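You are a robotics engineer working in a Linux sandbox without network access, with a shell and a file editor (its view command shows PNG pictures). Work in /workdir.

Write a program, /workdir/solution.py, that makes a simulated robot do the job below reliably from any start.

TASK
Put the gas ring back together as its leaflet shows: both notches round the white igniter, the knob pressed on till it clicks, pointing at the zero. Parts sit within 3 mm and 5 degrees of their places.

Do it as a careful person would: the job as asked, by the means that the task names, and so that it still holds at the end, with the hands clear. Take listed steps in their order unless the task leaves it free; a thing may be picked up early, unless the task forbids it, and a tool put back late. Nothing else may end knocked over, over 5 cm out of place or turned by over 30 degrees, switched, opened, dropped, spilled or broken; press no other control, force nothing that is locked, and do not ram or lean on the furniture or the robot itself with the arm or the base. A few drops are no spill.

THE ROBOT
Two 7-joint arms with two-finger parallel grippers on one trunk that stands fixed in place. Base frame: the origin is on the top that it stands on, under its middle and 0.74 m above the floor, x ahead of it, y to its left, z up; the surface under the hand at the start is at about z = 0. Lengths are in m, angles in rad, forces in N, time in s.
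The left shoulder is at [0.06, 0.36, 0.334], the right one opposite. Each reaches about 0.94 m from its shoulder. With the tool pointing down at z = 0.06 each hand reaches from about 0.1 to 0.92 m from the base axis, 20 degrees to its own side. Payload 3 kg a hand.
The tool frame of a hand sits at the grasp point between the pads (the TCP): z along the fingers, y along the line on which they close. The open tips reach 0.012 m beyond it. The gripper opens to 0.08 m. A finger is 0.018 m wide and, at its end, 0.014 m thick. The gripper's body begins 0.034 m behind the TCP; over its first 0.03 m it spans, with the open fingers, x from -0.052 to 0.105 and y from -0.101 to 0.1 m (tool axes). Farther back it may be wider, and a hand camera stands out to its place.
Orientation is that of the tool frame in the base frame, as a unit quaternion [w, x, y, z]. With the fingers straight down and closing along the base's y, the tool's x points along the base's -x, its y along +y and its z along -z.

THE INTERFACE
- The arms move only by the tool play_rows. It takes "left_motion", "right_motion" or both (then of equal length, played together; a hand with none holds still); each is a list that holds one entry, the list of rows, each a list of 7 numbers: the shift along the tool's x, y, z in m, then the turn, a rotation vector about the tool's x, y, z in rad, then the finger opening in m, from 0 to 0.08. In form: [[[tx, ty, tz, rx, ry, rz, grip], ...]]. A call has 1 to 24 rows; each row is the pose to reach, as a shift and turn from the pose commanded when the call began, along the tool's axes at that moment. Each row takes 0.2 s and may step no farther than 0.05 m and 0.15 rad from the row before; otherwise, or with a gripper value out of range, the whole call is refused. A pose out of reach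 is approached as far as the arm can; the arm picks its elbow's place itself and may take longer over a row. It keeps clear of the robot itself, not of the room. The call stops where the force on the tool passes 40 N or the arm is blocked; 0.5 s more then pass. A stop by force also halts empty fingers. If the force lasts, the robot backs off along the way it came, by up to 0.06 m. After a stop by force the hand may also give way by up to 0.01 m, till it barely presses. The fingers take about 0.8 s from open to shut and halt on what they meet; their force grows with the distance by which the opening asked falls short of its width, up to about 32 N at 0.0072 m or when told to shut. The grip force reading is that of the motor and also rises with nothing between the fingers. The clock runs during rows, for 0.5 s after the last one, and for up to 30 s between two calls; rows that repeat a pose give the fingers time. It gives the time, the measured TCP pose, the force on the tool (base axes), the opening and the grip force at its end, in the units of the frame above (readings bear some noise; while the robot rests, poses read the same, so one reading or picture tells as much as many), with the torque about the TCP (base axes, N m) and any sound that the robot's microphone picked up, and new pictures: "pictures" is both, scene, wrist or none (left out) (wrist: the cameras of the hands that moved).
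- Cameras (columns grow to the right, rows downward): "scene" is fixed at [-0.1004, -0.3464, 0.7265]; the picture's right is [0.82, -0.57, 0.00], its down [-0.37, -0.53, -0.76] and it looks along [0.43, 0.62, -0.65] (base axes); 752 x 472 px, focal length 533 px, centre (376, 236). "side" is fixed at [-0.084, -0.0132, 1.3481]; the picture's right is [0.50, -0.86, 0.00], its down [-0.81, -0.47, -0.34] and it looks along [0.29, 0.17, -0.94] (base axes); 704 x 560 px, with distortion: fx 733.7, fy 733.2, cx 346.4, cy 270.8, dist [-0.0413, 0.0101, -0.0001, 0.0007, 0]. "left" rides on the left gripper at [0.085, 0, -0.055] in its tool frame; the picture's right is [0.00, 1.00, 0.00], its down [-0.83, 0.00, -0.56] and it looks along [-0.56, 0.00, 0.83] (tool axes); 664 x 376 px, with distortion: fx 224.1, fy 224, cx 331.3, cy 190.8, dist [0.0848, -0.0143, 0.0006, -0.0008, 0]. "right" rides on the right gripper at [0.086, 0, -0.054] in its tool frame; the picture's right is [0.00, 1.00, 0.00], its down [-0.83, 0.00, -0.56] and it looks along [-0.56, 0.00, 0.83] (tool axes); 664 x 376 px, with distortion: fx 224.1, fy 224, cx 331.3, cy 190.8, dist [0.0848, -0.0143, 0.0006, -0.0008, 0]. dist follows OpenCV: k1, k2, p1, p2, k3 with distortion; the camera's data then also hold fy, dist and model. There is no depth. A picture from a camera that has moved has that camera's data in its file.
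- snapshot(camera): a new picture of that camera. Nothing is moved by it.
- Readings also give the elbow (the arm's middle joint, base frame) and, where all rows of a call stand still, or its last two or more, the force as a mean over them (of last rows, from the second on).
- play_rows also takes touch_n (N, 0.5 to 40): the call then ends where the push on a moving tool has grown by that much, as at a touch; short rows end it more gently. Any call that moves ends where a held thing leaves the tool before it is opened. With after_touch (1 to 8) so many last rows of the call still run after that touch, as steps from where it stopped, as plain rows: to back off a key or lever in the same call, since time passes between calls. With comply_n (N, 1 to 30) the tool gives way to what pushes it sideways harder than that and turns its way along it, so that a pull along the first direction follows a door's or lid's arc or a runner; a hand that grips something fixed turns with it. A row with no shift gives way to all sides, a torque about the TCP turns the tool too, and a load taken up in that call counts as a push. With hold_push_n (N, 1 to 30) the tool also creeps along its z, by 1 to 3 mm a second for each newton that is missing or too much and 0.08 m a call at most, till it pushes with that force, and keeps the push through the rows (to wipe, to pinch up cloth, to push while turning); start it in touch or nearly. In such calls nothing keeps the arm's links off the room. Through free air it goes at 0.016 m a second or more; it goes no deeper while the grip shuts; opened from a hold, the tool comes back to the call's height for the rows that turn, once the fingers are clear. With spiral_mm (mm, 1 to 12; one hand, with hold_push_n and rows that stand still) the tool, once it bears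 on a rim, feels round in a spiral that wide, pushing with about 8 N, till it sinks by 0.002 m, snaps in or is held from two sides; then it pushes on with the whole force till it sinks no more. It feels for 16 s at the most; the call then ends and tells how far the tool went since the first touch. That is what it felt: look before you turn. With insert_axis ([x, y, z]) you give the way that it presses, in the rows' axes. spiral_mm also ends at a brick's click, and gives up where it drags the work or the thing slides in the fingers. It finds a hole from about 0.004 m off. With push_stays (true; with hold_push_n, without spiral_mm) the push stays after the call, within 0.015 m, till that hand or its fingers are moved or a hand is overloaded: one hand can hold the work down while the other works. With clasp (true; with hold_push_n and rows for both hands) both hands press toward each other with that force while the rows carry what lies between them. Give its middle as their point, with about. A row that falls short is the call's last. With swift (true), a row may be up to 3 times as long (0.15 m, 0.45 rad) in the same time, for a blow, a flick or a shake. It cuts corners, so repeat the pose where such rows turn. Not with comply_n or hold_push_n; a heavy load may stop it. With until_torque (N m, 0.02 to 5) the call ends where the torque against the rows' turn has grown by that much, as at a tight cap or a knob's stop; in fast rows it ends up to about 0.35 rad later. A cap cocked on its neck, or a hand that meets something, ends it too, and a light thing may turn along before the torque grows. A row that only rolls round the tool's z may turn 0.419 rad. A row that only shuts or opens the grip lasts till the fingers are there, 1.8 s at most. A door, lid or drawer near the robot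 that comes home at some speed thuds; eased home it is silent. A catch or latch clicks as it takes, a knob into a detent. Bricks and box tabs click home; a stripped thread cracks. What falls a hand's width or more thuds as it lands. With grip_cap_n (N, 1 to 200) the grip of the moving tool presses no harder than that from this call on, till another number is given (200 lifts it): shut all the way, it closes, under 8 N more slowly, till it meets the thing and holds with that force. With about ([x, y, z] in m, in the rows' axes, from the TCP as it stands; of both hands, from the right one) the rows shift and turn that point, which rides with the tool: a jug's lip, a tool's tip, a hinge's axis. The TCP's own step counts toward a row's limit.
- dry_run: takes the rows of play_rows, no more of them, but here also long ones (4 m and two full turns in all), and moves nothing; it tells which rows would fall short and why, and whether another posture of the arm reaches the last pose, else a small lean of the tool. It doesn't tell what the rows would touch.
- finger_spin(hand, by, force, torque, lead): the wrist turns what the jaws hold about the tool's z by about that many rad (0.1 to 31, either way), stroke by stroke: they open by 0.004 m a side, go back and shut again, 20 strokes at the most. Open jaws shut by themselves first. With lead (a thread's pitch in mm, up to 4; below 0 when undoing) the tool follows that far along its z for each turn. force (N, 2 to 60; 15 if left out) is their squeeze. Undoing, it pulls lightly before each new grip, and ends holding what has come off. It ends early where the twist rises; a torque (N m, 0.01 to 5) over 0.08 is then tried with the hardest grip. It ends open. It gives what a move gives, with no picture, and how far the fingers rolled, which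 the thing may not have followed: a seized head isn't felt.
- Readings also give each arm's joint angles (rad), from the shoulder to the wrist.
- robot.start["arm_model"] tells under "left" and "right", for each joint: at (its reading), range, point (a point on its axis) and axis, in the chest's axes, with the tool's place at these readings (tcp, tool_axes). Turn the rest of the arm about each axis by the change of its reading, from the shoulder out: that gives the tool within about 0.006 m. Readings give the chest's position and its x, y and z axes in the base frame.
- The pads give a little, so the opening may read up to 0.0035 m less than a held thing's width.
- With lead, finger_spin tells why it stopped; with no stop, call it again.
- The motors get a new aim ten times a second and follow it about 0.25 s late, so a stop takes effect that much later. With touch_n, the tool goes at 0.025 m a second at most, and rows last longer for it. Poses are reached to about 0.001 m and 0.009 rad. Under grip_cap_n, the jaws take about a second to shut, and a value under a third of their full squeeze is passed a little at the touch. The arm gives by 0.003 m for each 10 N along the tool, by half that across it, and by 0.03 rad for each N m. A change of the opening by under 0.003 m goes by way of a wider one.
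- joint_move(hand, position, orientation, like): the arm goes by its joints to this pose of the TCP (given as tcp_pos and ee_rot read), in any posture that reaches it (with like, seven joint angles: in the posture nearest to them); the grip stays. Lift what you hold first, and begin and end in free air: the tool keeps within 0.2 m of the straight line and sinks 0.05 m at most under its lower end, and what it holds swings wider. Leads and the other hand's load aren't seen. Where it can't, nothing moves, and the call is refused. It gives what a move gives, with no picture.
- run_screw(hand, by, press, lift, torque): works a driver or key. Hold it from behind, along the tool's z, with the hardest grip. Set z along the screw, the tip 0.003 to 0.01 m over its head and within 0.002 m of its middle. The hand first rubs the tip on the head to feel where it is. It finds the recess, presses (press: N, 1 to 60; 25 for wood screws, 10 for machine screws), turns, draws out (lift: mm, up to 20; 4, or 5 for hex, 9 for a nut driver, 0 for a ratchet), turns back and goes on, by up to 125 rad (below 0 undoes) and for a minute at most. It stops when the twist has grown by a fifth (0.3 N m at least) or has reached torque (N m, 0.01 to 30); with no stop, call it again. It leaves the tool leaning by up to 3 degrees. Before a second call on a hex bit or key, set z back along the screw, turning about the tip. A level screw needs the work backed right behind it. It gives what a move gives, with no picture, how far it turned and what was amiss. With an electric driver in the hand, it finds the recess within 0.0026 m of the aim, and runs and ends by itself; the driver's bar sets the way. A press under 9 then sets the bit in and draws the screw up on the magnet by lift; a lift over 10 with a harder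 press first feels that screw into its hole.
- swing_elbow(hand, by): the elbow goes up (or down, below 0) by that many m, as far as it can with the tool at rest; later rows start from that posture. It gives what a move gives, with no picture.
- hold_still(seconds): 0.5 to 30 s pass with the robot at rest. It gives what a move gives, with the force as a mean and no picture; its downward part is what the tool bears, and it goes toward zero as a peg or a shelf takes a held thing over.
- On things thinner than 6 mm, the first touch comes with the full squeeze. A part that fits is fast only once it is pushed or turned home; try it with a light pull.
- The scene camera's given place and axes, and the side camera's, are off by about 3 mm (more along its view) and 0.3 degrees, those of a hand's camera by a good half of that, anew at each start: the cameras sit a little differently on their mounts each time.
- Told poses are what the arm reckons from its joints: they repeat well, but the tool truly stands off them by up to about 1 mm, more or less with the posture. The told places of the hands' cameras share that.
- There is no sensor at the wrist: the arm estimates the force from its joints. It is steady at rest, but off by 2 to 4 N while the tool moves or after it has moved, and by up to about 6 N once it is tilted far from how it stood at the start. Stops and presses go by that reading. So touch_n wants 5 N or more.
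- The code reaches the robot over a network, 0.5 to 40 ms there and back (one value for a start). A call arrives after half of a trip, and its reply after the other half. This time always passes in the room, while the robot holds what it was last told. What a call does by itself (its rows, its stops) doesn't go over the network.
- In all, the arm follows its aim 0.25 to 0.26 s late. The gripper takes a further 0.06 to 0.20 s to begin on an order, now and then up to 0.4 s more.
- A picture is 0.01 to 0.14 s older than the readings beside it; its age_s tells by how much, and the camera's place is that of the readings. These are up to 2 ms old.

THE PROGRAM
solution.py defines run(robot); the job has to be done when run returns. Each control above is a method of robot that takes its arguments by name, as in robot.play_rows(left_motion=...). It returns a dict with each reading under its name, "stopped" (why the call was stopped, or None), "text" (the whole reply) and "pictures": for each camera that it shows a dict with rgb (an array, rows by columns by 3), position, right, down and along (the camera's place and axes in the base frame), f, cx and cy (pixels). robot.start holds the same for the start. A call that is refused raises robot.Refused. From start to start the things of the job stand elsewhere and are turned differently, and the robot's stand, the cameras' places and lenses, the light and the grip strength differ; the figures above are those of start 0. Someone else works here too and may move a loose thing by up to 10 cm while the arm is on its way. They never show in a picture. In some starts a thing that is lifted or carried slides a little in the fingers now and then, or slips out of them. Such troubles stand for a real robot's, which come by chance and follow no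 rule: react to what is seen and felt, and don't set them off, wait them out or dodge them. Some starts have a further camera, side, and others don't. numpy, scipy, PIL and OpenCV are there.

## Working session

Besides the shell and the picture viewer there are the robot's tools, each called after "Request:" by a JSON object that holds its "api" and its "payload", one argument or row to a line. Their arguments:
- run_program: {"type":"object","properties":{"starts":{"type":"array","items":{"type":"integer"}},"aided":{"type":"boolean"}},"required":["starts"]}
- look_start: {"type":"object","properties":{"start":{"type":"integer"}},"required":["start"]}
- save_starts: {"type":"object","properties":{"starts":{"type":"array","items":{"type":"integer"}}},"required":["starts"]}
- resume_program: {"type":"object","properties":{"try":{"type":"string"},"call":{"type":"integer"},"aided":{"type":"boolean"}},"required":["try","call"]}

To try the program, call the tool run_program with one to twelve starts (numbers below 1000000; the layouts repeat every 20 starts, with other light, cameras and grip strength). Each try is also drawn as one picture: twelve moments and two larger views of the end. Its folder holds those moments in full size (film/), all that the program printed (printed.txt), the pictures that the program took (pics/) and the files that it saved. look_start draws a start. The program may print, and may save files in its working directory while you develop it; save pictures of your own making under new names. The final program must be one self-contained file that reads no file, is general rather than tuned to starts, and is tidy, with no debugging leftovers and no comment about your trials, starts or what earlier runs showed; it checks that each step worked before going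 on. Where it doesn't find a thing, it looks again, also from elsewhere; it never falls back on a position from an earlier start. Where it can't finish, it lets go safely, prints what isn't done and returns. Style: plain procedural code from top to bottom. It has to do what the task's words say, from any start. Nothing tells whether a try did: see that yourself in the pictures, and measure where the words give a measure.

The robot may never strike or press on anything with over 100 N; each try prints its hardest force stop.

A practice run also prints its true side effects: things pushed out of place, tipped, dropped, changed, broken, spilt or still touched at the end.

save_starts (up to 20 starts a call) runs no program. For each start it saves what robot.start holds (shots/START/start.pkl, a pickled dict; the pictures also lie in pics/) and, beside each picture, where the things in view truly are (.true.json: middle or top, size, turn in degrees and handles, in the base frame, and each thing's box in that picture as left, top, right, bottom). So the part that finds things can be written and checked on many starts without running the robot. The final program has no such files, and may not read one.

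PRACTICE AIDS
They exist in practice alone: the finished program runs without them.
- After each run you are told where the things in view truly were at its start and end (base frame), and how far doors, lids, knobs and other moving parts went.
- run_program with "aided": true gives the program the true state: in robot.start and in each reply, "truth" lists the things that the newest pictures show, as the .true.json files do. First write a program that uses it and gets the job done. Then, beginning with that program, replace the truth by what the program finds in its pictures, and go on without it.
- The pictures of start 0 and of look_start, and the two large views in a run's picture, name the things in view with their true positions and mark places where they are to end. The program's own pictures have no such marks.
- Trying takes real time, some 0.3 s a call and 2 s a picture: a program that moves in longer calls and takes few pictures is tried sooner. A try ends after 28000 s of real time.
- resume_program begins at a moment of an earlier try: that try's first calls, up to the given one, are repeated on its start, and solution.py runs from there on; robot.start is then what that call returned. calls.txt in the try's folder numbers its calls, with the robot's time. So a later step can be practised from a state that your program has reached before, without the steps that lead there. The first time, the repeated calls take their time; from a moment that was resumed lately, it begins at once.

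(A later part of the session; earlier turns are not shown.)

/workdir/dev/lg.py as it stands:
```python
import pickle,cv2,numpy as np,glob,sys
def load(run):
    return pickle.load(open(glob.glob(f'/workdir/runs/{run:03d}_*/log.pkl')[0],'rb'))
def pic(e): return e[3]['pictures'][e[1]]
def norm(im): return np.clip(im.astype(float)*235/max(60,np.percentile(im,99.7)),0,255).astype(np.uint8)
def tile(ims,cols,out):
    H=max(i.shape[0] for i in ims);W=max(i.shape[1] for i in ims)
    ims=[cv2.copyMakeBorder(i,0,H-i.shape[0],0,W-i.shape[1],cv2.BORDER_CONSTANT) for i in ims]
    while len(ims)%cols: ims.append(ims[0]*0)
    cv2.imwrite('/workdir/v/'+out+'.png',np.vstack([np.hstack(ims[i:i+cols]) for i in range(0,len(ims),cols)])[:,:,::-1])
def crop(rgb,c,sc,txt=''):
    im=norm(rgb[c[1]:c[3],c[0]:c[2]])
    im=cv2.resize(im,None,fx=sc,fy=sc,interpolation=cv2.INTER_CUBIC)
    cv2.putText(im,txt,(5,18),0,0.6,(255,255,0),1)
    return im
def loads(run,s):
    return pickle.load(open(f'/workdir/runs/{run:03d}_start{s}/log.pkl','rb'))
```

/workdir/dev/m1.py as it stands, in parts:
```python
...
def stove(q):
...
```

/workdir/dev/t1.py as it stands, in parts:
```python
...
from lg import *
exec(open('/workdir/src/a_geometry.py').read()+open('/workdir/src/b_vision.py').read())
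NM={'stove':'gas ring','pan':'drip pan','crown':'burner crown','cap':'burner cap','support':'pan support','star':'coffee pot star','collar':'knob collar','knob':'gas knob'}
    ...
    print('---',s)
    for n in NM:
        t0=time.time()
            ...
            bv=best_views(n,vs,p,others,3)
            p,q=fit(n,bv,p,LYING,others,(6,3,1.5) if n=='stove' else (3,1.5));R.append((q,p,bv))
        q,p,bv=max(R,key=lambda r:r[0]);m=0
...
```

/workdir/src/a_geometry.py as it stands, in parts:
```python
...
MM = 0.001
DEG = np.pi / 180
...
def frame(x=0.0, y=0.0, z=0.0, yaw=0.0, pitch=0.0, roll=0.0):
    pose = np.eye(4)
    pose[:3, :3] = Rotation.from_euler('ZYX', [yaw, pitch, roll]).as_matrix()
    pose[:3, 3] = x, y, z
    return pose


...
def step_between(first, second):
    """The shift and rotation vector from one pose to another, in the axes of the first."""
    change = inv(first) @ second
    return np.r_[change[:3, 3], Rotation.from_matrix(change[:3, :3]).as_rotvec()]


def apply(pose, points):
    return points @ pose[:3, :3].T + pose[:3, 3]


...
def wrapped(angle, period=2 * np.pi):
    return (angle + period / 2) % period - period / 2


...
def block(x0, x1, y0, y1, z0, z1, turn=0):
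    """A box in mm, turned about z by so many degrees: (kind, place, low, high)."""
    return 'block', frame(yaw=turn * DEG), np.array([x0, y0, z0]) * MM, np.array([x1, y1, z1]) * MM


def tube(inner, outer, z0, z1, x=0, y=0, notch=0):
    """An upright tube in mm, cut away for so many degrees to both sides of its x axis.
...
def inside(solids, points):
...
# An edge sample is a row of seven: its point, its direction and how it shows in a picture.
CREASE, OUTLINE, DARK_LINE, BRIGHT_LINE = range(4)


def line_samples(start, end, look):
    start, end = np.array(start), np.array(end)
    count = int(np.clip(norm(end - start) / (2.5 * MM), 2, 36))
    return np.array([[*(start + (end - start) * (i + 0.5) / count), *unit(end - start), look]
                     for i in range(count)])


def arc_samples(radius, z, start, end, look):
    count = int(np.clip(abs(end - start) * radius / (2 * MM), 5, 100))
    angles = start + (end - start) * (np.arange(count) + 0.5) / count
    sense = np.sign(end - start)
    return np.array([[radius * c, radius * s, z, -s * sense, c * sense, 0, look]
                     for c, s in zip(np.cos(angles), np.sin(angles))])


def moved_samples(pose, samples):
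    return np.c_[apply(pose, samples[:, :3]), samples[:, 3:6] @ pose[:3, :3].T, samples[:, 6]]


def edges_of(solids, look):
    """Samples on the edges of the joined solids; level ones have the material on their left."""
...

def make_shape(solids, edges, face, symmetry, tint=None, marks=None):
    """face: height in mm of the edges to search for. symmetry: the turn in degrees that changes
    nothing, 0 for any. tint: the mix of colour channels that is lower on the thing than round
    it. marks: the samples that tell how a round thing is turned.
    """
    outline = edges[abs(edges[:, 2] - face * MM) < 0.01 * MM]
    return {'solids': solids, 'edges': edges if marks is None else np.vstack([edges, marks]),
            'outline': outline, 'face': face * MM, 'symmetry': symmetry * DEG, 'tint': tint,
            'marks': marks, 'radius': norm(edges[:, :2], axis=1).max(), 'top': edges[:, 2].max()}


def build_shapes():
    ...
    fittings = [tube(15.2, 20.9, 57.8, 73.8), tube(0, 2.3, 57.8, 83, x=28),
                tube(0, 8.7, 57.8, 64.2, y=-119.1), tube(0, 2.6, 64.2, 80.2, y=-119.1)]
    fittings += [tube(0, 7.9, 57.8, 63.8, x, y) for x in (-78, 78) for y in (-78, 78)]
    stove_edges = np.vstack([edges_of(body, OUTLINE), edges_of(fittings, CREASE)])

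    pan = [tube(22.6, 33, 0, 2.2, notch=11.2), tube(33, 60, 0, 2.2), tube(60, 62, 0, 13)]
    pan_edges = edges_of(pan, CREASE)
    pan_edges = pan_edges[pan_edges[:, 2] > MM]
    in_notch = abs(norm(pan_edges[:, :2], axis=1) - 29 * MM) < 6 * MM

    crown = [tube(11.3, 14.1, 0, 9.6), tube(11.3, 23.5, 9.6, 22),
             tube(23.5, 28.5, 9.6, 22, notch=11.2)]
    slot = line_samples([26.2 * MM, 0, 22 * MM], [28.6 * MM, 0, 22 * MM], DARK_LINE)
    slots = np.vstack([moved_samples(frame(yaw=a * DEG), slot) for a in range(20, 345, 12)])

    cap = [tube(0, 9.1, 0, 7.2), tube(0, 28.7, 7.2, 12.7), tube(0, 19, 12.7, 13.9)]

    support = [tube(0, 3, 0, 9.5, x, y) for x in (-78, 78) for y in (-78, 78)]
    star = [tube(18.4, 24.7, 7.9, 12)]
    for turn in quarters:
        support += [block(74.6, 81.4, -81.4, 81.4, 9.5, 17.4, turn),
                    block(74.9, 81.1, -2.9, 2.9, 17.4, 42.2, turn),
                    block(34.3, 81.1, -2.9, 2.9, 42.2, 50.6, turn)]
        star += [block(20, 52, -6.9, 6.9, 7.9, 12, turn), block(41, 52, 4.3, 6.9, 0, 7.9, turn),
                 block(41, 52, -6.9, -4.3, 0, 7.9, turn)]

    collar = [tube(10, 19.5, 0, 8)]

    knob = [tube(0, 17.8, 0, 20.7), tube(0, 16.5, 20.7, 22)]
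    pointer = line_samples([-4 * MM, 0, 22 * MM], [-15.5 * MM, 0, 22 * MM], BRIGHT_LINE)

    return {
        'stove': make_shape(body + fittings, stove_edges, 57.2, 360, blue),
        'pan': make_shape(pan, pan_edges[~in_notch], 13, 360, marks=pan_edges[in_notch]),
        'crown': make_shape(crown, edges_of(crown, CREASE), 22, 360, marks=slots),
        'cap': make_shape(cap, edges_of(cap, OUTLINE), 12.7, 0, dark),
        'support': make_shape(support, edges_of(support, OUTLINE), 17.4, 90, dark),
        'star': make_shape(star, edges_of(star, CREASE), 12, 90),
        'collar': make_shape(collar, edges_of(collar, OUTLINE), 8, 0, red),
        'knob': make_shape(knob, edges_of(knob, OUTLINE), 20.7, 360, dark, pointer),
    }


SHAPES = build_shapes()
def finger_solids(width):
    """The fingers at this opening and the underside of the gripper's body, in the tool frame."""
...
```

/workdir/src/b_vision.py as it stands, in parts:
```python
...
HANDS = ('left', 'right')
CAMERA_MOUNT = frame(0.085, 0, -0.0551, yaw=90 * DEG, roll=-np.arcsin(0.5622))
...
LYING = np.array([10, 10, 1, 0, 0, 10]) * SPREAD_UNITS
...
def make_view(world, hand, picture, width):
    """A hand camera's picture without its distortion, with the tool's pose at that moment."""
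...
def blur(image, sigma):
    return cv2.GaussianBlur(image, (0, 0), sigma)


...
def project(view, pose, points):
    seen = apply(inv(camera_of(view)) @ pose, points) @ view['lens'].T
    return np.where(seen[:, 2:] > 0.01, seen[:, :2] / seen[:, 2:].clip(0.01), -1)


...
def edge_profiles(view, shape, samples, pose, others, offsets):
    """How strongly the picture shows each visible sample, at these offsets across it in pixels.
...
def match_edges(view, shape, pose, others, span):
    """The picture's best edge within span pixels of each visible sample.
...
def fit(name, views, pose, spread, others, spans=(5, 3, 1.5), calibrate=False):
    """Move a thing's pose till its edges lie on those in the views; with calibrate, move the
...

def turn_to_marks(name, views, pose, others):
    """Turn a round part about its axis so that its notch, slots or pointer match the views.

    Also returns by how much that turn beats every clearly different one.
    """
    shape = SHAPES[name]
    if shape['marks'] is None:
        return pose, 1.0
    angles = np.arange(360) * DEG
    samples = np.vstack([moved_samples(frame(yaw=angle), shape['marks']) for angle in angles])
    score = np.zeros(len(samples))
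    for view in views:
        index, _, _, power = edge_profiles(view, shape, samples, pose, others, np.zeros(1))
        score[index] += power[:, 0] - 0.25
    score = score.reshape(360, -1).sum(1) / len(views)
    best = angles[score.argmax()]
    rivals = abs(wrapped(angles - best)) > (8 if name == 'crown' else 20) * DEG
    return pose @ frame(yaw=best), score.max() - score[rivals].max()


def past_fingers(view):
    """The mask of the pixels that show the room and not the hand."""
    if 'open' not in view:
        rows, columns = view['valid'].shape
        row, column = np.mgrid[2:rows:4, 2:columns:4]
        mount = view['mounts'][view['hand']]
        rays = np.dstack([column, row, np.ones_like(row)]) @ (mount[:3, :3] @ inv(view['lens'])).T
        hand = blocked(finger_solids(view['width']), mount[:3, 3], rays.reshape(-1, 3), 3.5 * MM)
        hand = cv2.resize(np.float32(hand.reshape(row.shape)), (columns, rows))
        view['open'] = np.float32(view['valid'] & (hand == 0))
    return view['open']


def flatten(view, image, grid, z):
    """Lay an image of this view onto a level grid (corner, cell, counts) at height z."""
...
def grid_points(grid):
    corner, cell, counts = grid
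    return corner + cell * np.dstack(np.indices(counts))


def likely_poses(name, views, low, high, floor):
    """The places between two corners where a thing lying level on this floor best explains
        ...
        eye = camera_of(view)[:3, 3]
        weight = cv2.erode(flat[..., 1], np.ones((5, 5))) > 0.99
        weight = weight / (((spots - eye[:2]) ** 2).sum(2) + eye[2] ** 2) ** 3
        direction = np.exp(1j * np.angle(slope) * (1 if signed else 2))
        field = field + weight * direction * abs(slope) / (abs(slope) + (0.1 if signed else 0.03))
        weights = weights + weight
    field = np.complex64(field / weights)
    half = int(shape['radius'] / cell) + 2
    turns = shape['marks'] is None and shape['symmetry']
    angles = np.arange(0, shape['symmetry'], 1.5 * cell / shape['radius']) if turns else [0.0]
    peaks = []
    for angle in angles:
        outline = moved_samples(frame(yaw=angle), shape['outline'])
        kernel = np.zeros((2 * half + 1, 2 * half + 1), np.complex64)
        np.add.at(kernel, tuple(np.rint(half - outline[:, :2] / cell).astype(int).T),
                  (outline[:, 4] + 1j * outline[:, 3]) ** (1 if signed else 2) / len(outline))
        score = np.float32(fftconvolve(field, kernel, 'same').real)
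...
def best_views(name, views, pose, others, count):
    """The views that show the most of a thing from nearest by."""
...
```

```bash
cd /workdir/src; python - <<'E'
s=open('a_geometry.py').read()
s=s.replace('''def make_shape(solids, edges, face, symmetry, tint=None, marks=None):''','''def make_shape(solids, edges, face, symmetry, tint=None, marks=NO_SAMPLES, blanks=NO_SAMPLES):''')
s=s.replace('''    it. marks: the samples that tell how a round thing is turned.
''','''    it. marks: the samples that tell how a round thing is turned. blanks: where it has no edge.
''')
s=s.replace("""    return {'solids': solids, 'edges': edges if marks is None else np.vstack([edges, marks]),
            'outline': outline, 'face': face * MM, 'symmetry': symmetry * DEG, 'tint': tint,
            'marks': marks, 'radius': norm(edges[:, :2], axis=1).max(), 'top': edges[:, 2].max()}""",
"""    return {'solids': solids, 'edges': np.vstack([edges, marks]), 'marks': marks, 'blanks': blanks,
            'outline': outline, 'face': face * MM, 'symmetry': symmetry * DEG, 'tint': tint,
            'radius': norm(edges[:, :2], axis=1).max(), 'top': edges[:, 2].max()}""")
s=s.replace("CREASE, OUTLINE, DARK_LINE, BRIGHT_LINE = range(4)\n","CREASE, OUTLINE, DARK_LINE, BRIGHT_LINE = range(4)\nNO_SAMPLES = np.zeros((0, 7))\n")
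s=s.replace("""    in_notch = abs(norm(pan_edges[:, :2], axis=1) - 29 * MM) < 6 * MM
""","""    pan_notch = abs(norm(pan_edges[:, :2], axis=1) - 29 * MM) < 6 * MM
    pan_mouth = arc_samples(22.6 * MM, 2.2 * MM, -8 * DEG, 8 * DEG, CREASE)
""")
s=s.replace("""    slot = line_samples(""","""    crown_edges = edges_of(crown, CREASE)
    crown_notch = abs(norm(crown_edges[:, :2], axis=1) - 25.6 * MM) < 2.6 * MM
    crown_mouth = arc_samples(28.5 * MM, 22 * MM, -8 * DEG, 8 * DEG, CREASE)
    slot = line_samples(""")
s=s.replace("""        'pan': make_shape(pan, pan_edges[~in_notch], 13, 360, marks=pan_edges[in_notch]),
        'crown': make_shape(crown, edges_of(crown, CREASE), 22, 360, marks=slots),
        'cap': make_shape(cap, edges_of(cap, OUTLINE), 12.7, 0, dark),""","""        'pan': make_shape(pan, pan_edges[~pan_notch], 13, 360,
                          marks=pan_edges[pan_notch], blanks=pan_mouth),
        'crown': make_shape(crown, crown_edges[~crown_notch], 22, 360,
                            marks=np.vstack([crown_edges[crown_notch], slots]), blanks=crown_mouth),
        'cap': make_shape(cap, edges_of(cap, OUTLINE), 12.7, 0, dark, blanks=cap_top),""")
s=s.replace("""tube(0, 19, 12.7, 13.9)]
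""","""tube(0, 19, 12.7, 13.9)]
    cap_top = np.vstack([arc_samples(r * MM, 13.9 * MM, 0, 2 * np.pi, CREASE)
                         for r in (10, 12, 14, 16)])
""")
open('a_geometry.py','w').write(s)
s=open('b_vision.py').read()
a=s.index('def turn_to_marks');b=s.index('def past_fingers')
s=s[:a]+'''def evidence(name, views, samples, pose, others):
    """For each sample, how far the views speak for an edge there (above 0) or against one."""
    score = np.zeros(len(samples))
    for view in views:
        index, _, _, power = edge_profiles(view, SHAPES[name], samples, pose, others, np.zeros(1))
        score[index] += (power[:, 0] - 0.25) / len(views)
    return score


def turn_to_marks(name, views, pose, others):
    """Turn a round part about its axis so that its notch, slots or pointer match the views.

    Also returns by how much that turn beats every clearly different one.
    """
    marks, blanks = SHAPES[name]['marks'], SHAPES[name]['blanks']
    if not len(marks):
        return pose, np.inf
    angles = np.arange(360) * DEG
    samples = np.vstack([moved_samples(frame(yaw=a), np.vstack([marks, blanks])) for a in angles])
    signs = np.r_[np.ones(len(marks)), -np.ones(len(blanks))]
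    score = evidence(name, views, samples, pose, others).reshape(360, -1) @ signs
    best = angles[score.argmax()]
    rivals = abs(wrapped(angles - best)) > (8 if name == 'crown' else 20) * DEG
    return pose @ frame(yaw=best), score.max() - score[rivals].max()


'''+s[b:]
s=s.replace("turns = shape['marks'] is None and shape['symmetry']","turns = shape['symmetry'] and not len(shape['marks'])")
open('b_vision.py','w').write(s)
s=open('../dev/t1.py').read()
s=s.replace("R.append((q,p,bv))","R.append((q-(2*max(0,0.1+evidence(n,bv,SHAPES[n]['blanks'],p,others).mean()) if n=='cap' else 0),p,bv))").replace("    for n in NM:","    for n in ('stove','pan','crown','cap'):")
open('../dev/t1.py','w').write(s)
E
python ../dev/t1.py | grep -v '^\[\|stove'
cat > ../dev/t2.py <<'E'
import sys,time,json,glob
sys.path.insert(0,'/workdir/dev')
from lg import *
exec(open('/workdir/src/a_geometry.py').read()+open('/workdir/src/b_vision.py').read())
world={'mounts':{h:CAMERA_MOUNT for h in HANDS}}
for run,idx in ((3,(7,8,10,11)),(5,(17,18)),(7,(10,12,13,14))):
    L=load(run)
    for i in idx:
        e=L[i];t=[t for t in e[3]['truth'] if t['name']=='burner crown'][0]
        v=make_view(world,e[1],pic(e),e[2][e[1]+'_width'])
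        p=frame(*t['centre'][:2],0,t['yaw']*DEG)
        p,q=fit('crown',[v],p,LYING,{},(8,5,3,1.5))
        p2,m=turn_to_marks('crown',[v],p,{})
        sl=SHAPES['crown']['marks'];sl=sl[sl[:,6]==2]
        pts,pl,st=match_edges(v,dict(SHAPES['crown'],edges=sl),p,{},1.5)
        A=np.arange(-15,15.1,0.5);nt=SHAPES['crown']['marks'];nt=nt[(nt[:,6]==0)&(abs(nt[:,3])>.9)]
        sc=[evidence('crown',[v],moved_samples(frame(yaw=a*DEG),nt),p,{}).sum() for a in A]
        print(run,i,'q %.2f'%q,'fit yaw err %.1f'%np.degrees(wrapped(np.arctan2(p[1,0],p[0,0])-t['yaw']*DEG)),'turn',np.degrees(step_between(p,p2)[5]).round(),'m %.2f'%m,'notch at',A[np.argmax(sc)])
E
python ../dev/t2.py
```

```text
 [ 1.     0.     0.     0.   ]
 [ 0.    -0.562  0.827 -0.055]
--- 0
pan [0.76 0.29 0.37] err [ 2.2 -0.8  0.7] 1.4 m 6.86 t 0.8
crown [0.84 0.37 0.38 0.34 0.37 0.32] err [ 1.1  0.1 -1.8] -0.2 m 3.99 t 1.0
cap [-0.14 -0.65  0.97  0.08  0.19 -0.18] err [ 1.5 -0.6 -1.7] 0.0 m inf t 0.6
--- 7
pan [0.67 0.25 0.3 ] err [-1.   1.7 -0.2] -2.4 m 3.76 t 0.8
crown [0.62 0.41 0.49 0.37 0.34 0.3 ] err [-1.4 -0.4 -0.8] 0.0 m 0.66 t 0.9
cap [ 0.96 -0.15  0.33 -0.73  0.31  0.29] err [-1.1  0.6 -0.2] 0.0 m inf t 0.6
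--- 11
pan [0.58 0.4 ] err [ 0.8 -2.5  0.4] 1.2 m 2.28 t 0.7
crown [0.81 0.49 0.4  0.34 0.39 0.35] err [ 0.4 -2.8 -0. ] 0.1 m 3.15 t 0.9
cap [-0.16  0.9   0.06 -0.41  0.32  0.06] err [ 0.4 -3.2 -0.2] -0.0 m inf t 0.6
--- 12
pan [0.61 0.25] err [ 0.7 -1.  -1.5] 3.1 m 2.98 t 0.7
crown [0.77 0.44 0.33 0.33 0.3  0.29] err [ 0.2 -1.7 -2.2] 0.2 m 1.04 t 0.9
cap [-0.04  0.83 -0.7   0.24  0.16 -0.56] err [ 0.5 -1.5 -1.7] -0.0 m inf t 0.6
--- 13
pan [0.67] err [ 1.9  0.8 -0.4] -2.5 m 6.52 t 0.7
crown [0.57 0.51 0.41 0.34 0.33 0.32] err [0.5 0.5 0.2] 0.6 m 0.91 t 0.9
cap [-0.14  0.78 -0.64  0.42  0.14  0.38] err [ 1.3  1.2 -0.7] -0.0 m inf t 0.5
--- 14
pan [0.61 0.41 0.25 0.28] err [0.6 2.  0. ] -1.5 m 2.39 t 0.8
crown [0.8  0.42 0.57 0.41 0.36 0.42] err [-1.3  0.9  0. ] -0.1 m 3.24 t 1.0
cap [ 0.78 -0.12 -0.19  0.29 -0.68  0.36] err [-2.   0.6  0.5] 0.0 m inf t 0.6
3 7 q 0.74 fit yaw err -0.0 turn 0.0 m 1.06 notch at 0.0
3 8 q 0.78 fit yaw err 0.1 turn 0.0 m 4.15 notch at 0.0
3 10 q 0.74 fit yaw err -0.3 turn -60.0 m 0.03 notch at -13.5
3 11 q 0.71 fit yaw err -0.2 turn -0.0 m 4.39 notch at -1.5
5 17 q 0.93 fit yaw err -0.2 turn 0.0 m 3.25 notch at 0.0
5 18 q 0.79 fit yaw err -0.4 turn -0.0 m 3.66 notch at 0.5
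7 10 q 0.78 fit yaw err 0.3 turn 0.0 m 1.37 notch at 10.5
7 12 q 0.94 fit yaw err 0.4 turn -0.0 m 4.37 notch at 0.5
7 13 q 0.88 fit yaw err 0.3 turn 48.0 m 0.00 notch at -15.0
7 14 q 0.81 fit yaw err 0.2 turn -0.0 m 4.61 notch at 0.0
```

```bash
cd /workdir/src; python - <<'E'
s=open('a_geometry.py').read()
s=s.replace('''def make_shape(solids, edges, face, symmetry, tint=None, marks=NO_SAMPLES, blanks=NO_SAMPLES):''','''def make_shape(solids, edges, face, symmetry, tint=None, marks=NO_SAMPLES, mouth=NO_SAMPLES,
               plain=()):''')
s=s.replace('''blanks: where it has no edge.
''','''mouth: where its notch breaks an
    edge. plain: the radii in mm at which its top shows no edge.
''')
s=s.replace("""    return {'solids': solids, 'edges': np.vstack([edges, marks]), 'marks': marks, 'blanks': blanks,
            'outline': outline, 'face': face * MM, 'symmetry': symmetry * DEG, 'tint': tint,
            'radius': norm(edges[:, :2], axis=1).max(), 'top': edges[:, 2].max()}""","""    radius, top = norm(edges[:, :2], axis=1).max(), edges[:, 2].max()
    rings = [arc_samples(r * MM, top, 0, 2 * np.pi, CREASE) for r in plain]
    spots = np.mgrid[-radius:radius:1.5 * MM, -radius:radius:1.5 * MM, :1].reshape(3, -1).T
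    layers = [spots + [0, 0, z - 0.01 * MM] for z in {solid[3][2] for solid in solids}]
    return {'solids': solids, 'edges': np.vstack([edges, marks]), 'outline': outline,
            'marks': marks, 'mouth': mouth, 'plain': np.vstack([NO_SAMPLES] + rings),
            'cover': np.vstack([layer[inside(solids, layer)] for layer in layers]),
            'face': face * MM, 'symmetry': symmetry * DEG, 'tint': tint, 'radius': radius,
            'top': top}""")
s=s.replace("blanks=pan_mouth","mouth=pan_mouth").replace("blanks=crown_mouth)","mouth=crown_mouth,\n                            plain=(15, 17, 19))").replace("blanks=cap_top","plain=(10, 12, 14, 16)")
s=s.replace("""    cap_top = np.vstack([arc_samples(r * MM, 13.9 * MM, 0, 2 * np.pi, CREASE)
                         for r in (10, 12, 14, 16)])
""","")
s=s.rstrip()+'''


def hand_points(widths):
    """Points all over the hand and wrist in the tool frame, with the fingers at these openings."""
    solids = [block(-23, 23, -106, 106, -70, -33), block(-32, 32, -106, 106, -120, -70),
              block(-56, -26, -20, 20, -86, -45), block(73, 115, -22, 22, -88, -49),
              block(30, 80, -22, 22, -100, -70), block(-48, 48, -97, 97, -160, -112),
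              block(-58, 58, -58, 58, -270, -160)]
    solids += [solid for width in widths for solid in finger_solids(width)[1:]]
    found = []
    for _, place, low, high in solids:
        spacing = 7 * MM if high[2] > -0.1 else 20 * MM
        steps = [np.linspace(a, b, int((b - a) / spacing) + 2) for a, b in zip(low, high)]
        points = np.array(list(itertools.product(*steps)))
        found.append(apply(place, points[((points == low) | (points == high)).any(1)]))
    return np.vstack(found)


'''
open('a_geometry.py','w').write(s)
s=open('b_vision.py').read()
s=s.replace("marks, blanks = SHAPES[name]['marks'], SHAPES[name]['blanks']","marks, mouth = SHAPES[name]['marks'], SHAPES[name]['mouth']").replace("blanks","mouth")
s+='''def recognise(name, views, pose, spread, others):
    """Fit a thing from a rough guess. Returns its pose and how well the views bear it out."""
    views = best_views(name, views, pose, others, 3)
    pose, _ = fit(name, views, pose, spread, others, (6, 3) if name == 'stove' else (3, 1.5))
    pose, _ = turn_to_marks(name, views, pose, others)
    pose, quality = fit(name, views, pose, spread, others, (1.5,))
    if len(SHAPES[name]['plain']):
        quality -= 2 * max(0, 0.08 + evidence(name, views, SHAPES[name]['plain'], pose, others).mean())
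    return pose, quality


def detect(name, views, low, high, others, floor=0.0, spread=LYING):
    """The best pose for a thing between two corners of the table, with its quality."""
    found = [recognise(name, views, pose, spread, others)
             for pose in likely_poses(name, views, low, high, floor)
             if floor or all(norm(pose[:2, 3] - place[:2, 3]) > 0.02 for place in others.values())]
    return max(found, key=lambda pair: pair[1], default=(None, 0.0))


# ---------------------------------------------------------------- the room

CELL = 2.5 * MM
LEAFLET_LEAN, LEAFLET_TOP = np.tan(30 * DEG), 0.27
PEG_TOP = 0.122


def texture(view):
    """The fine detail of a view at even contrast, with the mask of what counts as a 4th channel."""
    mask = past_fingers(view)[..., None]
    levels = np.log(blur(view['image'], 0.8) + 15)
    grey = levels.mean(2)
    detail = np.dstack([grey, 1.5 * (levels[..., 0] - levels[..., 2]), 3 * (levels[..., 1] - grey)])
    detail -= np.median(detail, axis=(0, 1))
    detail = (detail - blur(detail * mask, 4) / (blur(mask, 4)[..., None] + 1e-3)) * mask
    return np.dstack([detail / np.sqrt(blur((detail ** 2).sum(2), 3) + 0.04 ** 2)[..., None], mask])


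def agreement(views, textures, grid, z):
    """How well the views agree, cell by cell, that there is a marked surface at height z."""
    layers = np.array([flatten(view, image, grid, z) for view, image in zip(views, textures)])
    count, squares = layers[..., 3].sum(0), (layers[..., :3] ** 2).sum((0, 3))
    shared = ((layers[..., :3].sum(0) ** 2).sum(2) - squares) / (count * (count - 1)).clip(1)
    return blur(shared, 1.8).clip(0) / (blur(squares / count.clip(1), 1.8) + 0.06) * (count > 2.5)


def leaflet_heights(views, grid, nearest):
    """The heights of the leaflets that lean along the back of the table, beyond x = nearest."""
    corner, _, counts = grid
    textures = [texture(view) for view in views]
    score = np.mean([agreement(views, textures,
                               ((nearest + z * LEAFLET_LEAN, corner[1]), CELL, (50, counts[1])), z) ** 2
                     for z in np.arange(0, 0.15, 3 * MM)], axis=0)
    taken = cv2.morphologyEx(np.uint8(score.max(0) > 0.17)[None], cv2.MORPH_CLOSE, np.ones((1, 21)))
    count, labels = cv2.connectedComponents(taken)
    x = grid_points(grid)[..., 0]
    heights = np.where(x > nearest + 0.26, LEAFLET_TOP, 0.0)
    for label in range(1, count):
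        columns = labels[0] == label
        if columns.sum() > 8:
            foot = nearest + CELL * score[:, columns].sum(1).argmax()
            heights[:, columns] = ((x[:, columns] - foot) / LEAFLET_LEAN).clip(0, LEAFLET_TOP)
    return heights


def stand_heights(views, grid):
    """The heights of the green stands, whose thin pegs count as a block over the whole stand."""
    total = 0
    for view in views:
        levels, mask = np.log(view['image'] + 15), past_fingers(view)
        green = levels[..., 1] - np.maximum(levels[..., 0], 2 * levels[..., 2] - levels[..., 1])
        total = total + flatten(view, np.dstack([(green - np.median(green)) * mask, mask]), grid, 0.02)
    green = np.uint8(total[..., 0] > 0.07 * total[..., 1].clip(1))
    green = cv2.morphologyEx(green, cv2.MORPH_OPEN, np.ones((7, 7)))
    heights = np.zeros(green.shape, np.float32)
    for contour in cv2.findContours(green, cv2.RETR_EXTERNAL, cv2.CHAIN_APPROX_SIMPLE)[0]:
        cv2.fillConvexPoly(heights, cv2.convexHull(contour), 1.0)
    return np.maximum(0.025 * heights, PEG_TOP * cv2.erode(heights, np.ones((9, 9))))


def map_room(views, stove):
    """A grid round the stove with the heights of what stands there and isn't part of the job."""
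    grid = np.array([-0.1, stove[1, 3] - 0.7]), CELL, (380, 560)
    back = apply(stove, SHAPES['stove']['outline'][:, :3])[:, 0].max()
    return grid, np.maximum(leaflet_heights(views, grid, back), stand_heights(views, grid))


def cells_of(grid, points):
    corner, cell, counts = grid
    return tuple(np.rint((points[:, :2] - corner) / cell).astype(int).clip(0, np.array(counts) - 1).T)


def others_than(world, name):
    return {other: pose for other, pose in world['poses'].items() if other != name}


def obstacles(world, name, margin):
    """The height map of all but the named part, widened by the margin; bare table counts as -1."""
    grid, heights = world['room']
    heights = np.float32(np.where(heights > 0, heights, -1))
    for other, pose in others_than(world, name).items():
        points = apply(pose, SHAPES[other]['cover'])
        np.maximum.at(heights, cells_of(grid, points), points[:, 2])
    size = 2 * round(margin / CELL) + 1
    return grid, cv2.dilate(heights, cv2.getStructuringElement(cv2.MORPH_ELLIPSE, (size, size)))


def overlaps(height_map, points):
    """How far each point lies under the surface of a height map."""
    grid, heights = height_map
    return heights[cells_of(grid, points)] - points[:, 2]


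'''
open('b_vision.py','w').write(s)
E
cat > ../dev/t3.py <<'E'
import sys,time,json,glob
sys.path.insert(0,'/workdir/dev')
from lg import *
from lg import norm as inorm
exec(open('/workdir/src/a_geometry.py').read()+open('/workdir/src/b_vision.py').read())
ims=[]
for s in (0,7,11,12,13,14):
    L=loads(6,s)
    world={'mounts':{h:CAMERA_MOUNT for h in HANDS},'poses':{}}
    V=[make_view(world,e[1],pic(e),0.08) for e in L]
    p,q=detect('stove',V[:2],(0.05,-0.6),(0.7,0.8),{})
    p,q=fit('stove',V,p,LYING*[1,1,0,1,1,1],{},(5,3,2,1.5),True);y=p[1,3]
    world['poses']['stove']=p;Q=[]
    for n in ('support','pan','star','cap','crown','collar','knob'):
        world['poses'][n],q=detect(n,V,(-0.03,y-0.6),(0.75,y+0.55),world['poses']);Q.append(q)
    t=time.time();world['room']=map_room(V,p);print(s,np.round(Q,2),time.time()-t)
    g,h=obstacles(world,None,0)
    tot=sum(flatten(v,np.dstack([v['image']*past_fingers(v)[...,None],past_fingers(v)]),g,0.02) for v in V)
    im=inorm(tot[...,:3]/tot[...,3:].clip(.5))
    c=cv2.applyColorMap(np.clip(h/0.27*255,0,255).astype(np.uint8),cv2.COLORMAP_TURBO)[:,:,::-1]
    ims.append(cv2.resize(np.where(h[...,None]>0,0.35*c+0.65*im,im).astype(np.uint8),None,fx=1.15,fy=1.15))
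tile(ims,3,'a')
E
python ../dev/t3.py
```

```text
0 [0.96 0.86 0.83 0.98 0.89 0.55 0.9 ] 1.3133127689361572
7 [0.95 0.68 0.74 0.98 0.68 0.72 0.9 ] 1.2375037670135498
11 [0.97 0.59 0.86 0.93 0.84 0.87 0.92] 1.241682529449463
12 [0.95 0.63 0.67 0.88 0.8  0.91 0.93] 1.238473653793335
13 [0.95 0.73 0.78 0.94 0.75 0.59 0.92] 1.2258572578430176
14 [0.95 0.62 0.73 0.82 0.76 0.65 0.86] 1.2820639610290527
```

View /workdir/v/a.png

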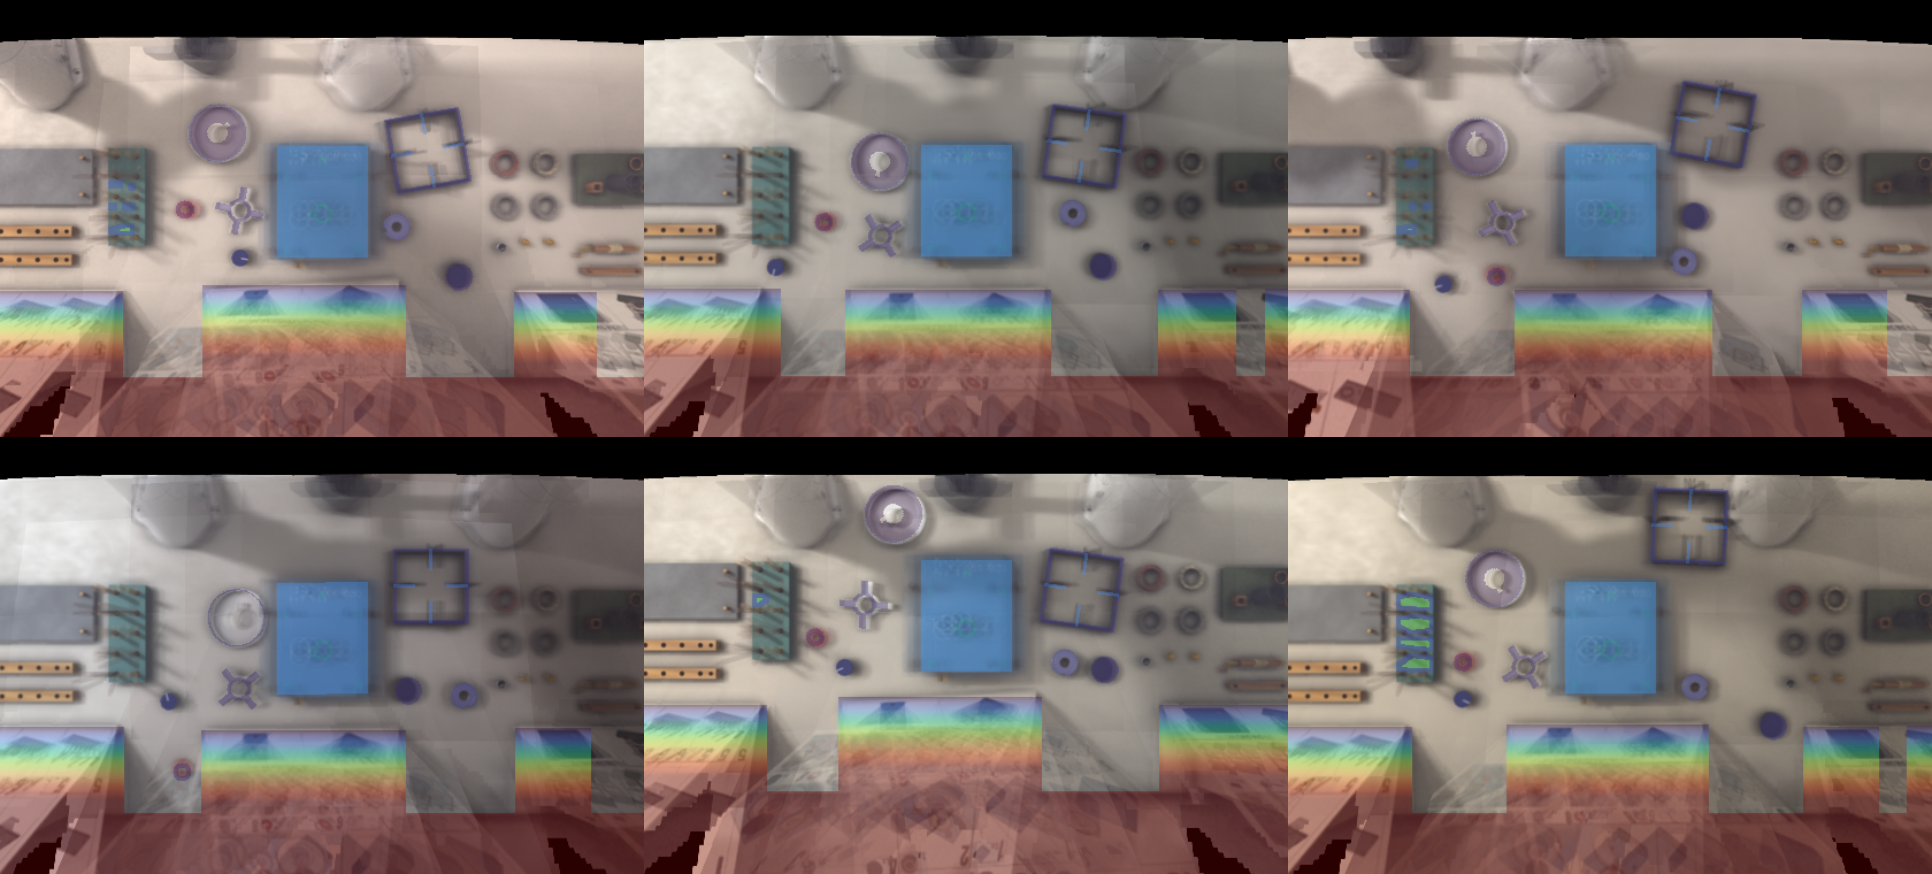

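```bash
cd /workdir/src; python - <<'E'
s=open('a_geometry.py').read()
s=s.replace("edges_of(collar, OUTLINE)","edges_of(collar, CREASE)")
open('a_geometry.py','w').write(s)
s=open('b_vision.py').read()
a=s.index('def stand_heights');b=s.index('def map_room')
s=s[:a]+'''def stand_heights(views, grid, stove, farthest):
    """The heights of the green stands, whose thin pegs count as a block over the whole stand."""
    total = 0
    for view in views:
        mask = past_fingers(view)
        green = np.log(view['image'][..., 1] + 5) - np.log(view['image'][..., 0] + 5)
        total = total + flatten(view, np.dstack([(green - np.median(green)) * mask, mask]), grid, 0.02)
    spots = grid_points(grid)
    green = total[..., 0] > 0.12 * total[..., 1].clip(1)
    green &= (abs(spots[..., 1] - stove[1, 3]) > 0.22) & (spots[..., 0] < farthest)
    green = cv2.morphologyEx(np.uint8(green), cv2.MORPH_CLOSE, np.ones((7, 7)))
    green = np.float32(cv2.morphologyEx(green, cv2.MORPH_OPEN, np.ones((9, 9))))
    return np.maximum(0.025 * green, PEG_TOP * cv2.erode(green, np.ones((9, 9))))


'''+s[b:]
s=s.replace("return grid, np.maximum(leaflet_heights(views, grid, back), stand_heights(views, grid))","return grid, np.maximum(leaflet_heights(views, grid, back),\n                            stand_heights(views, grid, stove, back + 0.03))")
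open('b_vision.py','w').write(s)
s=open('../dev/t3.py').read()
s=s.replace("    im=inorm(","    m=np.log(tot[...,:3]/tot[...,3:].clip(.5)+5);gr=m[...,1]-m[...,0];print(np.percentile(gr[130:180,100:120]-np.median(gr),[5,50,95]))\n    im=inorm(").replace("fx=1.15,fy=1.15","fx=.8,fy=.8")
open('../dev/t3.py','w').write(s)
E
python ../dev/t3.py
```

```text
0 [0.96 0.86 0.83 0.98 0.89 0.47 0.9 ] 1.3055822849273682
[-0.05381389  0.18929696  0.25938478]
7 [0.95 0.68 0.74 0.98 0.68 0.36 0.9 ] 1.305377721786499
[-0.04019778  0.18616247  0.25500495]
11 [0.97 0.59 0.86 0.93 0.84 0.59 0.92] 1.2590937614440918
[-0.02900506  0.16655993  0.24433591]
12 [0.95 0.63 0.67 0.88 0.8  0.71 0.93] 1.2351458072662354
[-0.00406375  0.21209192  0.28484552]
13 [0.95 0.73 0.78 0.94 0.75 0.52 0.92] 1.238755464553833
[-0.03276916  0.1917603   0.25483363]
14 [0.95 0.62 0.73 0.82 0.76 0.5  0.86] 1.2328102588653564
[-0.0073307   0.19947624  0.26929929]
```

View /workdir/v/a.png

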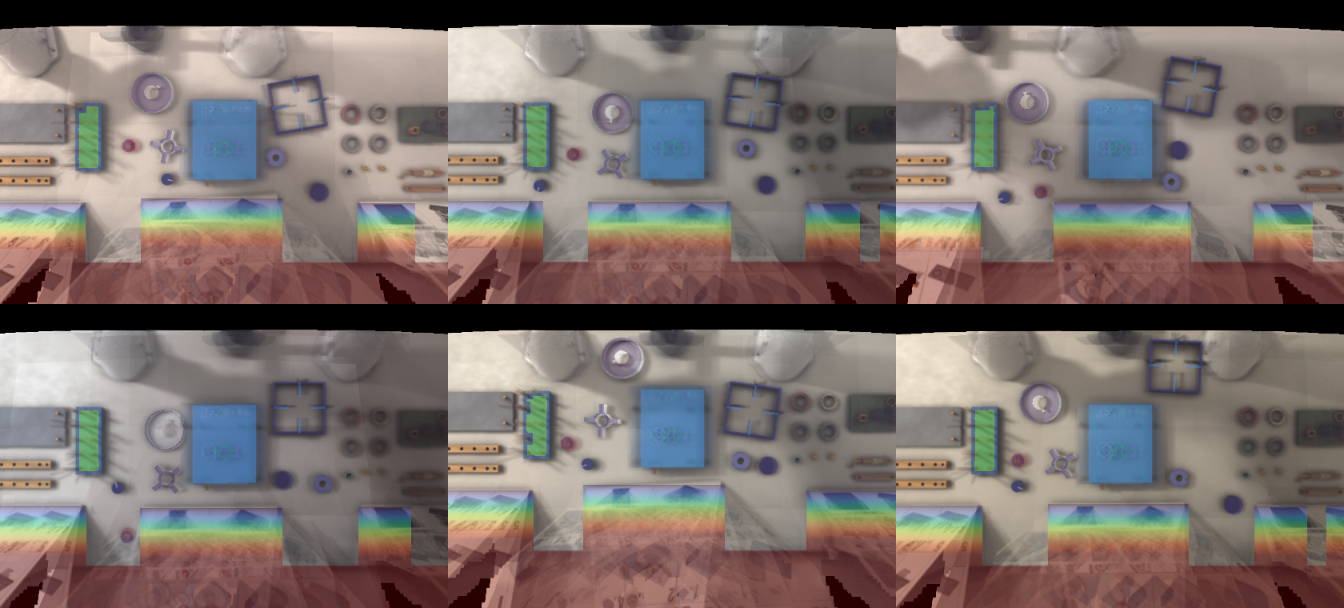

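```bash
cd /workdir/src; python - <<'E'
s=open('b_vision.py').read()
s=s.replace("> 0.12 * total","> 0.1 * total")
s=s.replace('''    green = np.float32(cv2.morphologyEx(green, cv2.MORPH_OPEN, np.ones((9, 9))))
    return np.maximum(0.025 * green, PEG_TOP * cv2.erode(green, np.ones((9, 9))))''','''    green = cv2.morphologyEx(green, cv2.MORPH_OPEN, np.ones((9, 9)))
    stands = np.zeros(green.shape, np.float32)
    for contour in cv2.findContours(green, cv2.RETR_EXTERNAL, cv2.CHAIN_APPROX_SIMPLE)[0]:
        cv2.fillConvexPoly(stands, cv2.convexHull(contour), 1.0)
    return np.maximum(0.025 * stands, PEG_TOP * cv2.erode(stands, np.ones((9, 9))))''')
open('b_vision.py','w').write(s)
E
cat > ../dev/ov.py <<'E'
from lg import tile
from lg import norm as inorm
def overlay(view,items,size=380,txt='',others={},box=None):
    pts=[]
    for n,p in items:
        o={k:v for k,v in others.items() if k!=n}
        P,pl,st=match_edges(view,SHAPES[n],p,o,1.0)
        pts.append(np.c_[project(view,p,P),st])
    uv=pts[0][:,:2] if len(pts[0]) else np.array([[0,0],[664,376]])
    lo=uv.min(0)-10;hi=uv.max(0)+10;c=(lo+hi)/2;sc=size/(hi-lo).max();sz=(size,size)
    A=np.array([[sc,0,size/2-sc*c[0]],[0,sc,size/2-sc*c[1]]])
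    if box: sc=size/664;A=np.array([[sc,0,0],[0,sc,0.]]);sz=(size,int(376*sc))
    im=inorm(cv2.warpAffine(view['image'],A,sz,flags=cv2.INTER_CUBIC)).copy()
    for u in np.vstack(pts):
        x,y=np.round(A@np.r_[u[:2],1]).astype(int).tolist()
        cv2.circle(im,(x,y),0 if box and size<900 else 1,(0,255,0) if u[2]>.5 else (255,0,255),-1)
    cv2.putText(im,txt,(5,18),0,0.55,(255,255,0),1)
    return im
E
cat > ../dev/t4.py <<'E'
import sys,time,json,glob
sys.path.insert(0,'/workdir/dev')
from lg import *
exec(open('/workdir/src/a_geometry.py').read()+open('/workdir/src/b_vision.py').read()+open('/workdir/dev/ov.py').read())
ims=[]
world={'mounts':{h:CAMERA_MOUNT for h in HANDS},'poses':{}}
for s in (0,7,13,14):
    L=loads(6,s)
    V=[make_view(world,e[1],pic(e),0.08) for e in L]
    t=[t for e in L for t in e[2]['truth'] if t['name']=='knob collar'][0]
    p=frame(*t['centre'][:2]);bv=best_views('collar',V,p,{},3)
    p,q=fit('collar',bv,p,LYING,{},(4,3,1.5))
    ims+=[overlay(v,[('collar',p)],300,'%.2f'%q) for v in bv[:2]]
L=load(4)
for i in (7,8):
    e=L[i];v=make_view(world,e[1],pic(e),e[2][e[1]+'_width'])
    p,q=fit('collar',[v],frame(.389,-.311),LYING,{},(8,5,3,1.5));ims.append(overlay(v,[('collar',p)],300,'%.2f'%q))
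tile(ims,5,'a')
E
python ../dev/t4.py
```

```text
(no output)
```

View /workdir/v/a.png

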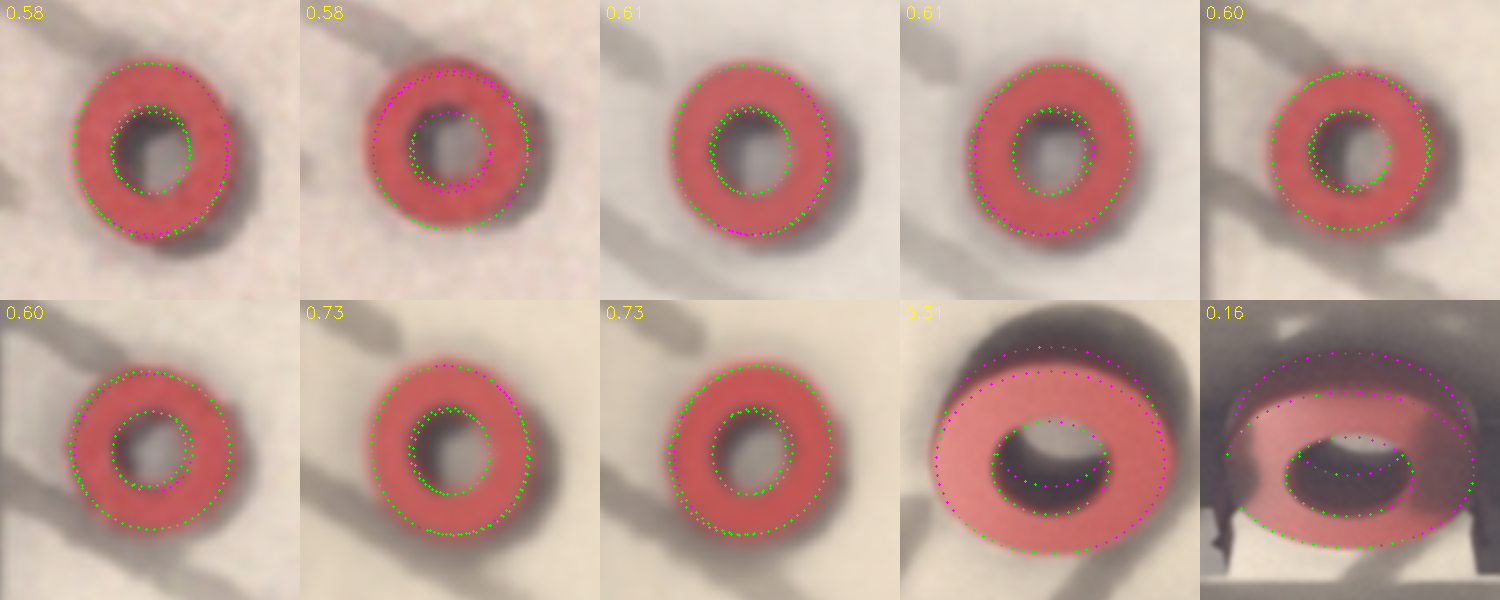

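```bash
cd /workdir/dev; cat > m3.py <<'E'
from meas import *
L4=load(4);L5=load(5)
for i in range(6,13): print(i,L4[i][0],L4[i][1],[ (t['centre'],t['size']) for t in L4[i][3].get('truth',[]) if t['name']=='knob collar'])
ims=[crop(pic(L4[i])['rgb'],(262,120,402,260),2.8,L4[i][0]) for i in (7,8,9,10,11,12)]+[crop(pic(L5[i])['rgb'],(262,120,402,260),2.8,L5[i][0]) for i in (1,3,4,5)]
tile(ims,5,'a')
E
python m3.py
```

```text
6 gas knob far left [([0.389, -0.311, 0.004], [0.039, 0.039, 0.008])]
7 knob collar above right [([0.389, -0.311, 0.004], [0.039, 0.039, 0.008])]
8 knob collar gripped right [([0.389, -0.311, 0.004], [0.039, 0.039, 0.008])]
9 knob collar side left [([0.361, -0.042, 0.252], [0.039, 0.039, 0.008])]
10 knob collar under30 left [([0.36, -0.038, 0.252], [0.039, 0.039, 0.008])]
11 knob collar under80 left [([0.36, -0.001, 0.248], [0.039, 0.039, 0.008])]
12 knob collar far left [([0.36, -0.002, 0.247], [0.039, 0.039, 0.008])]
```

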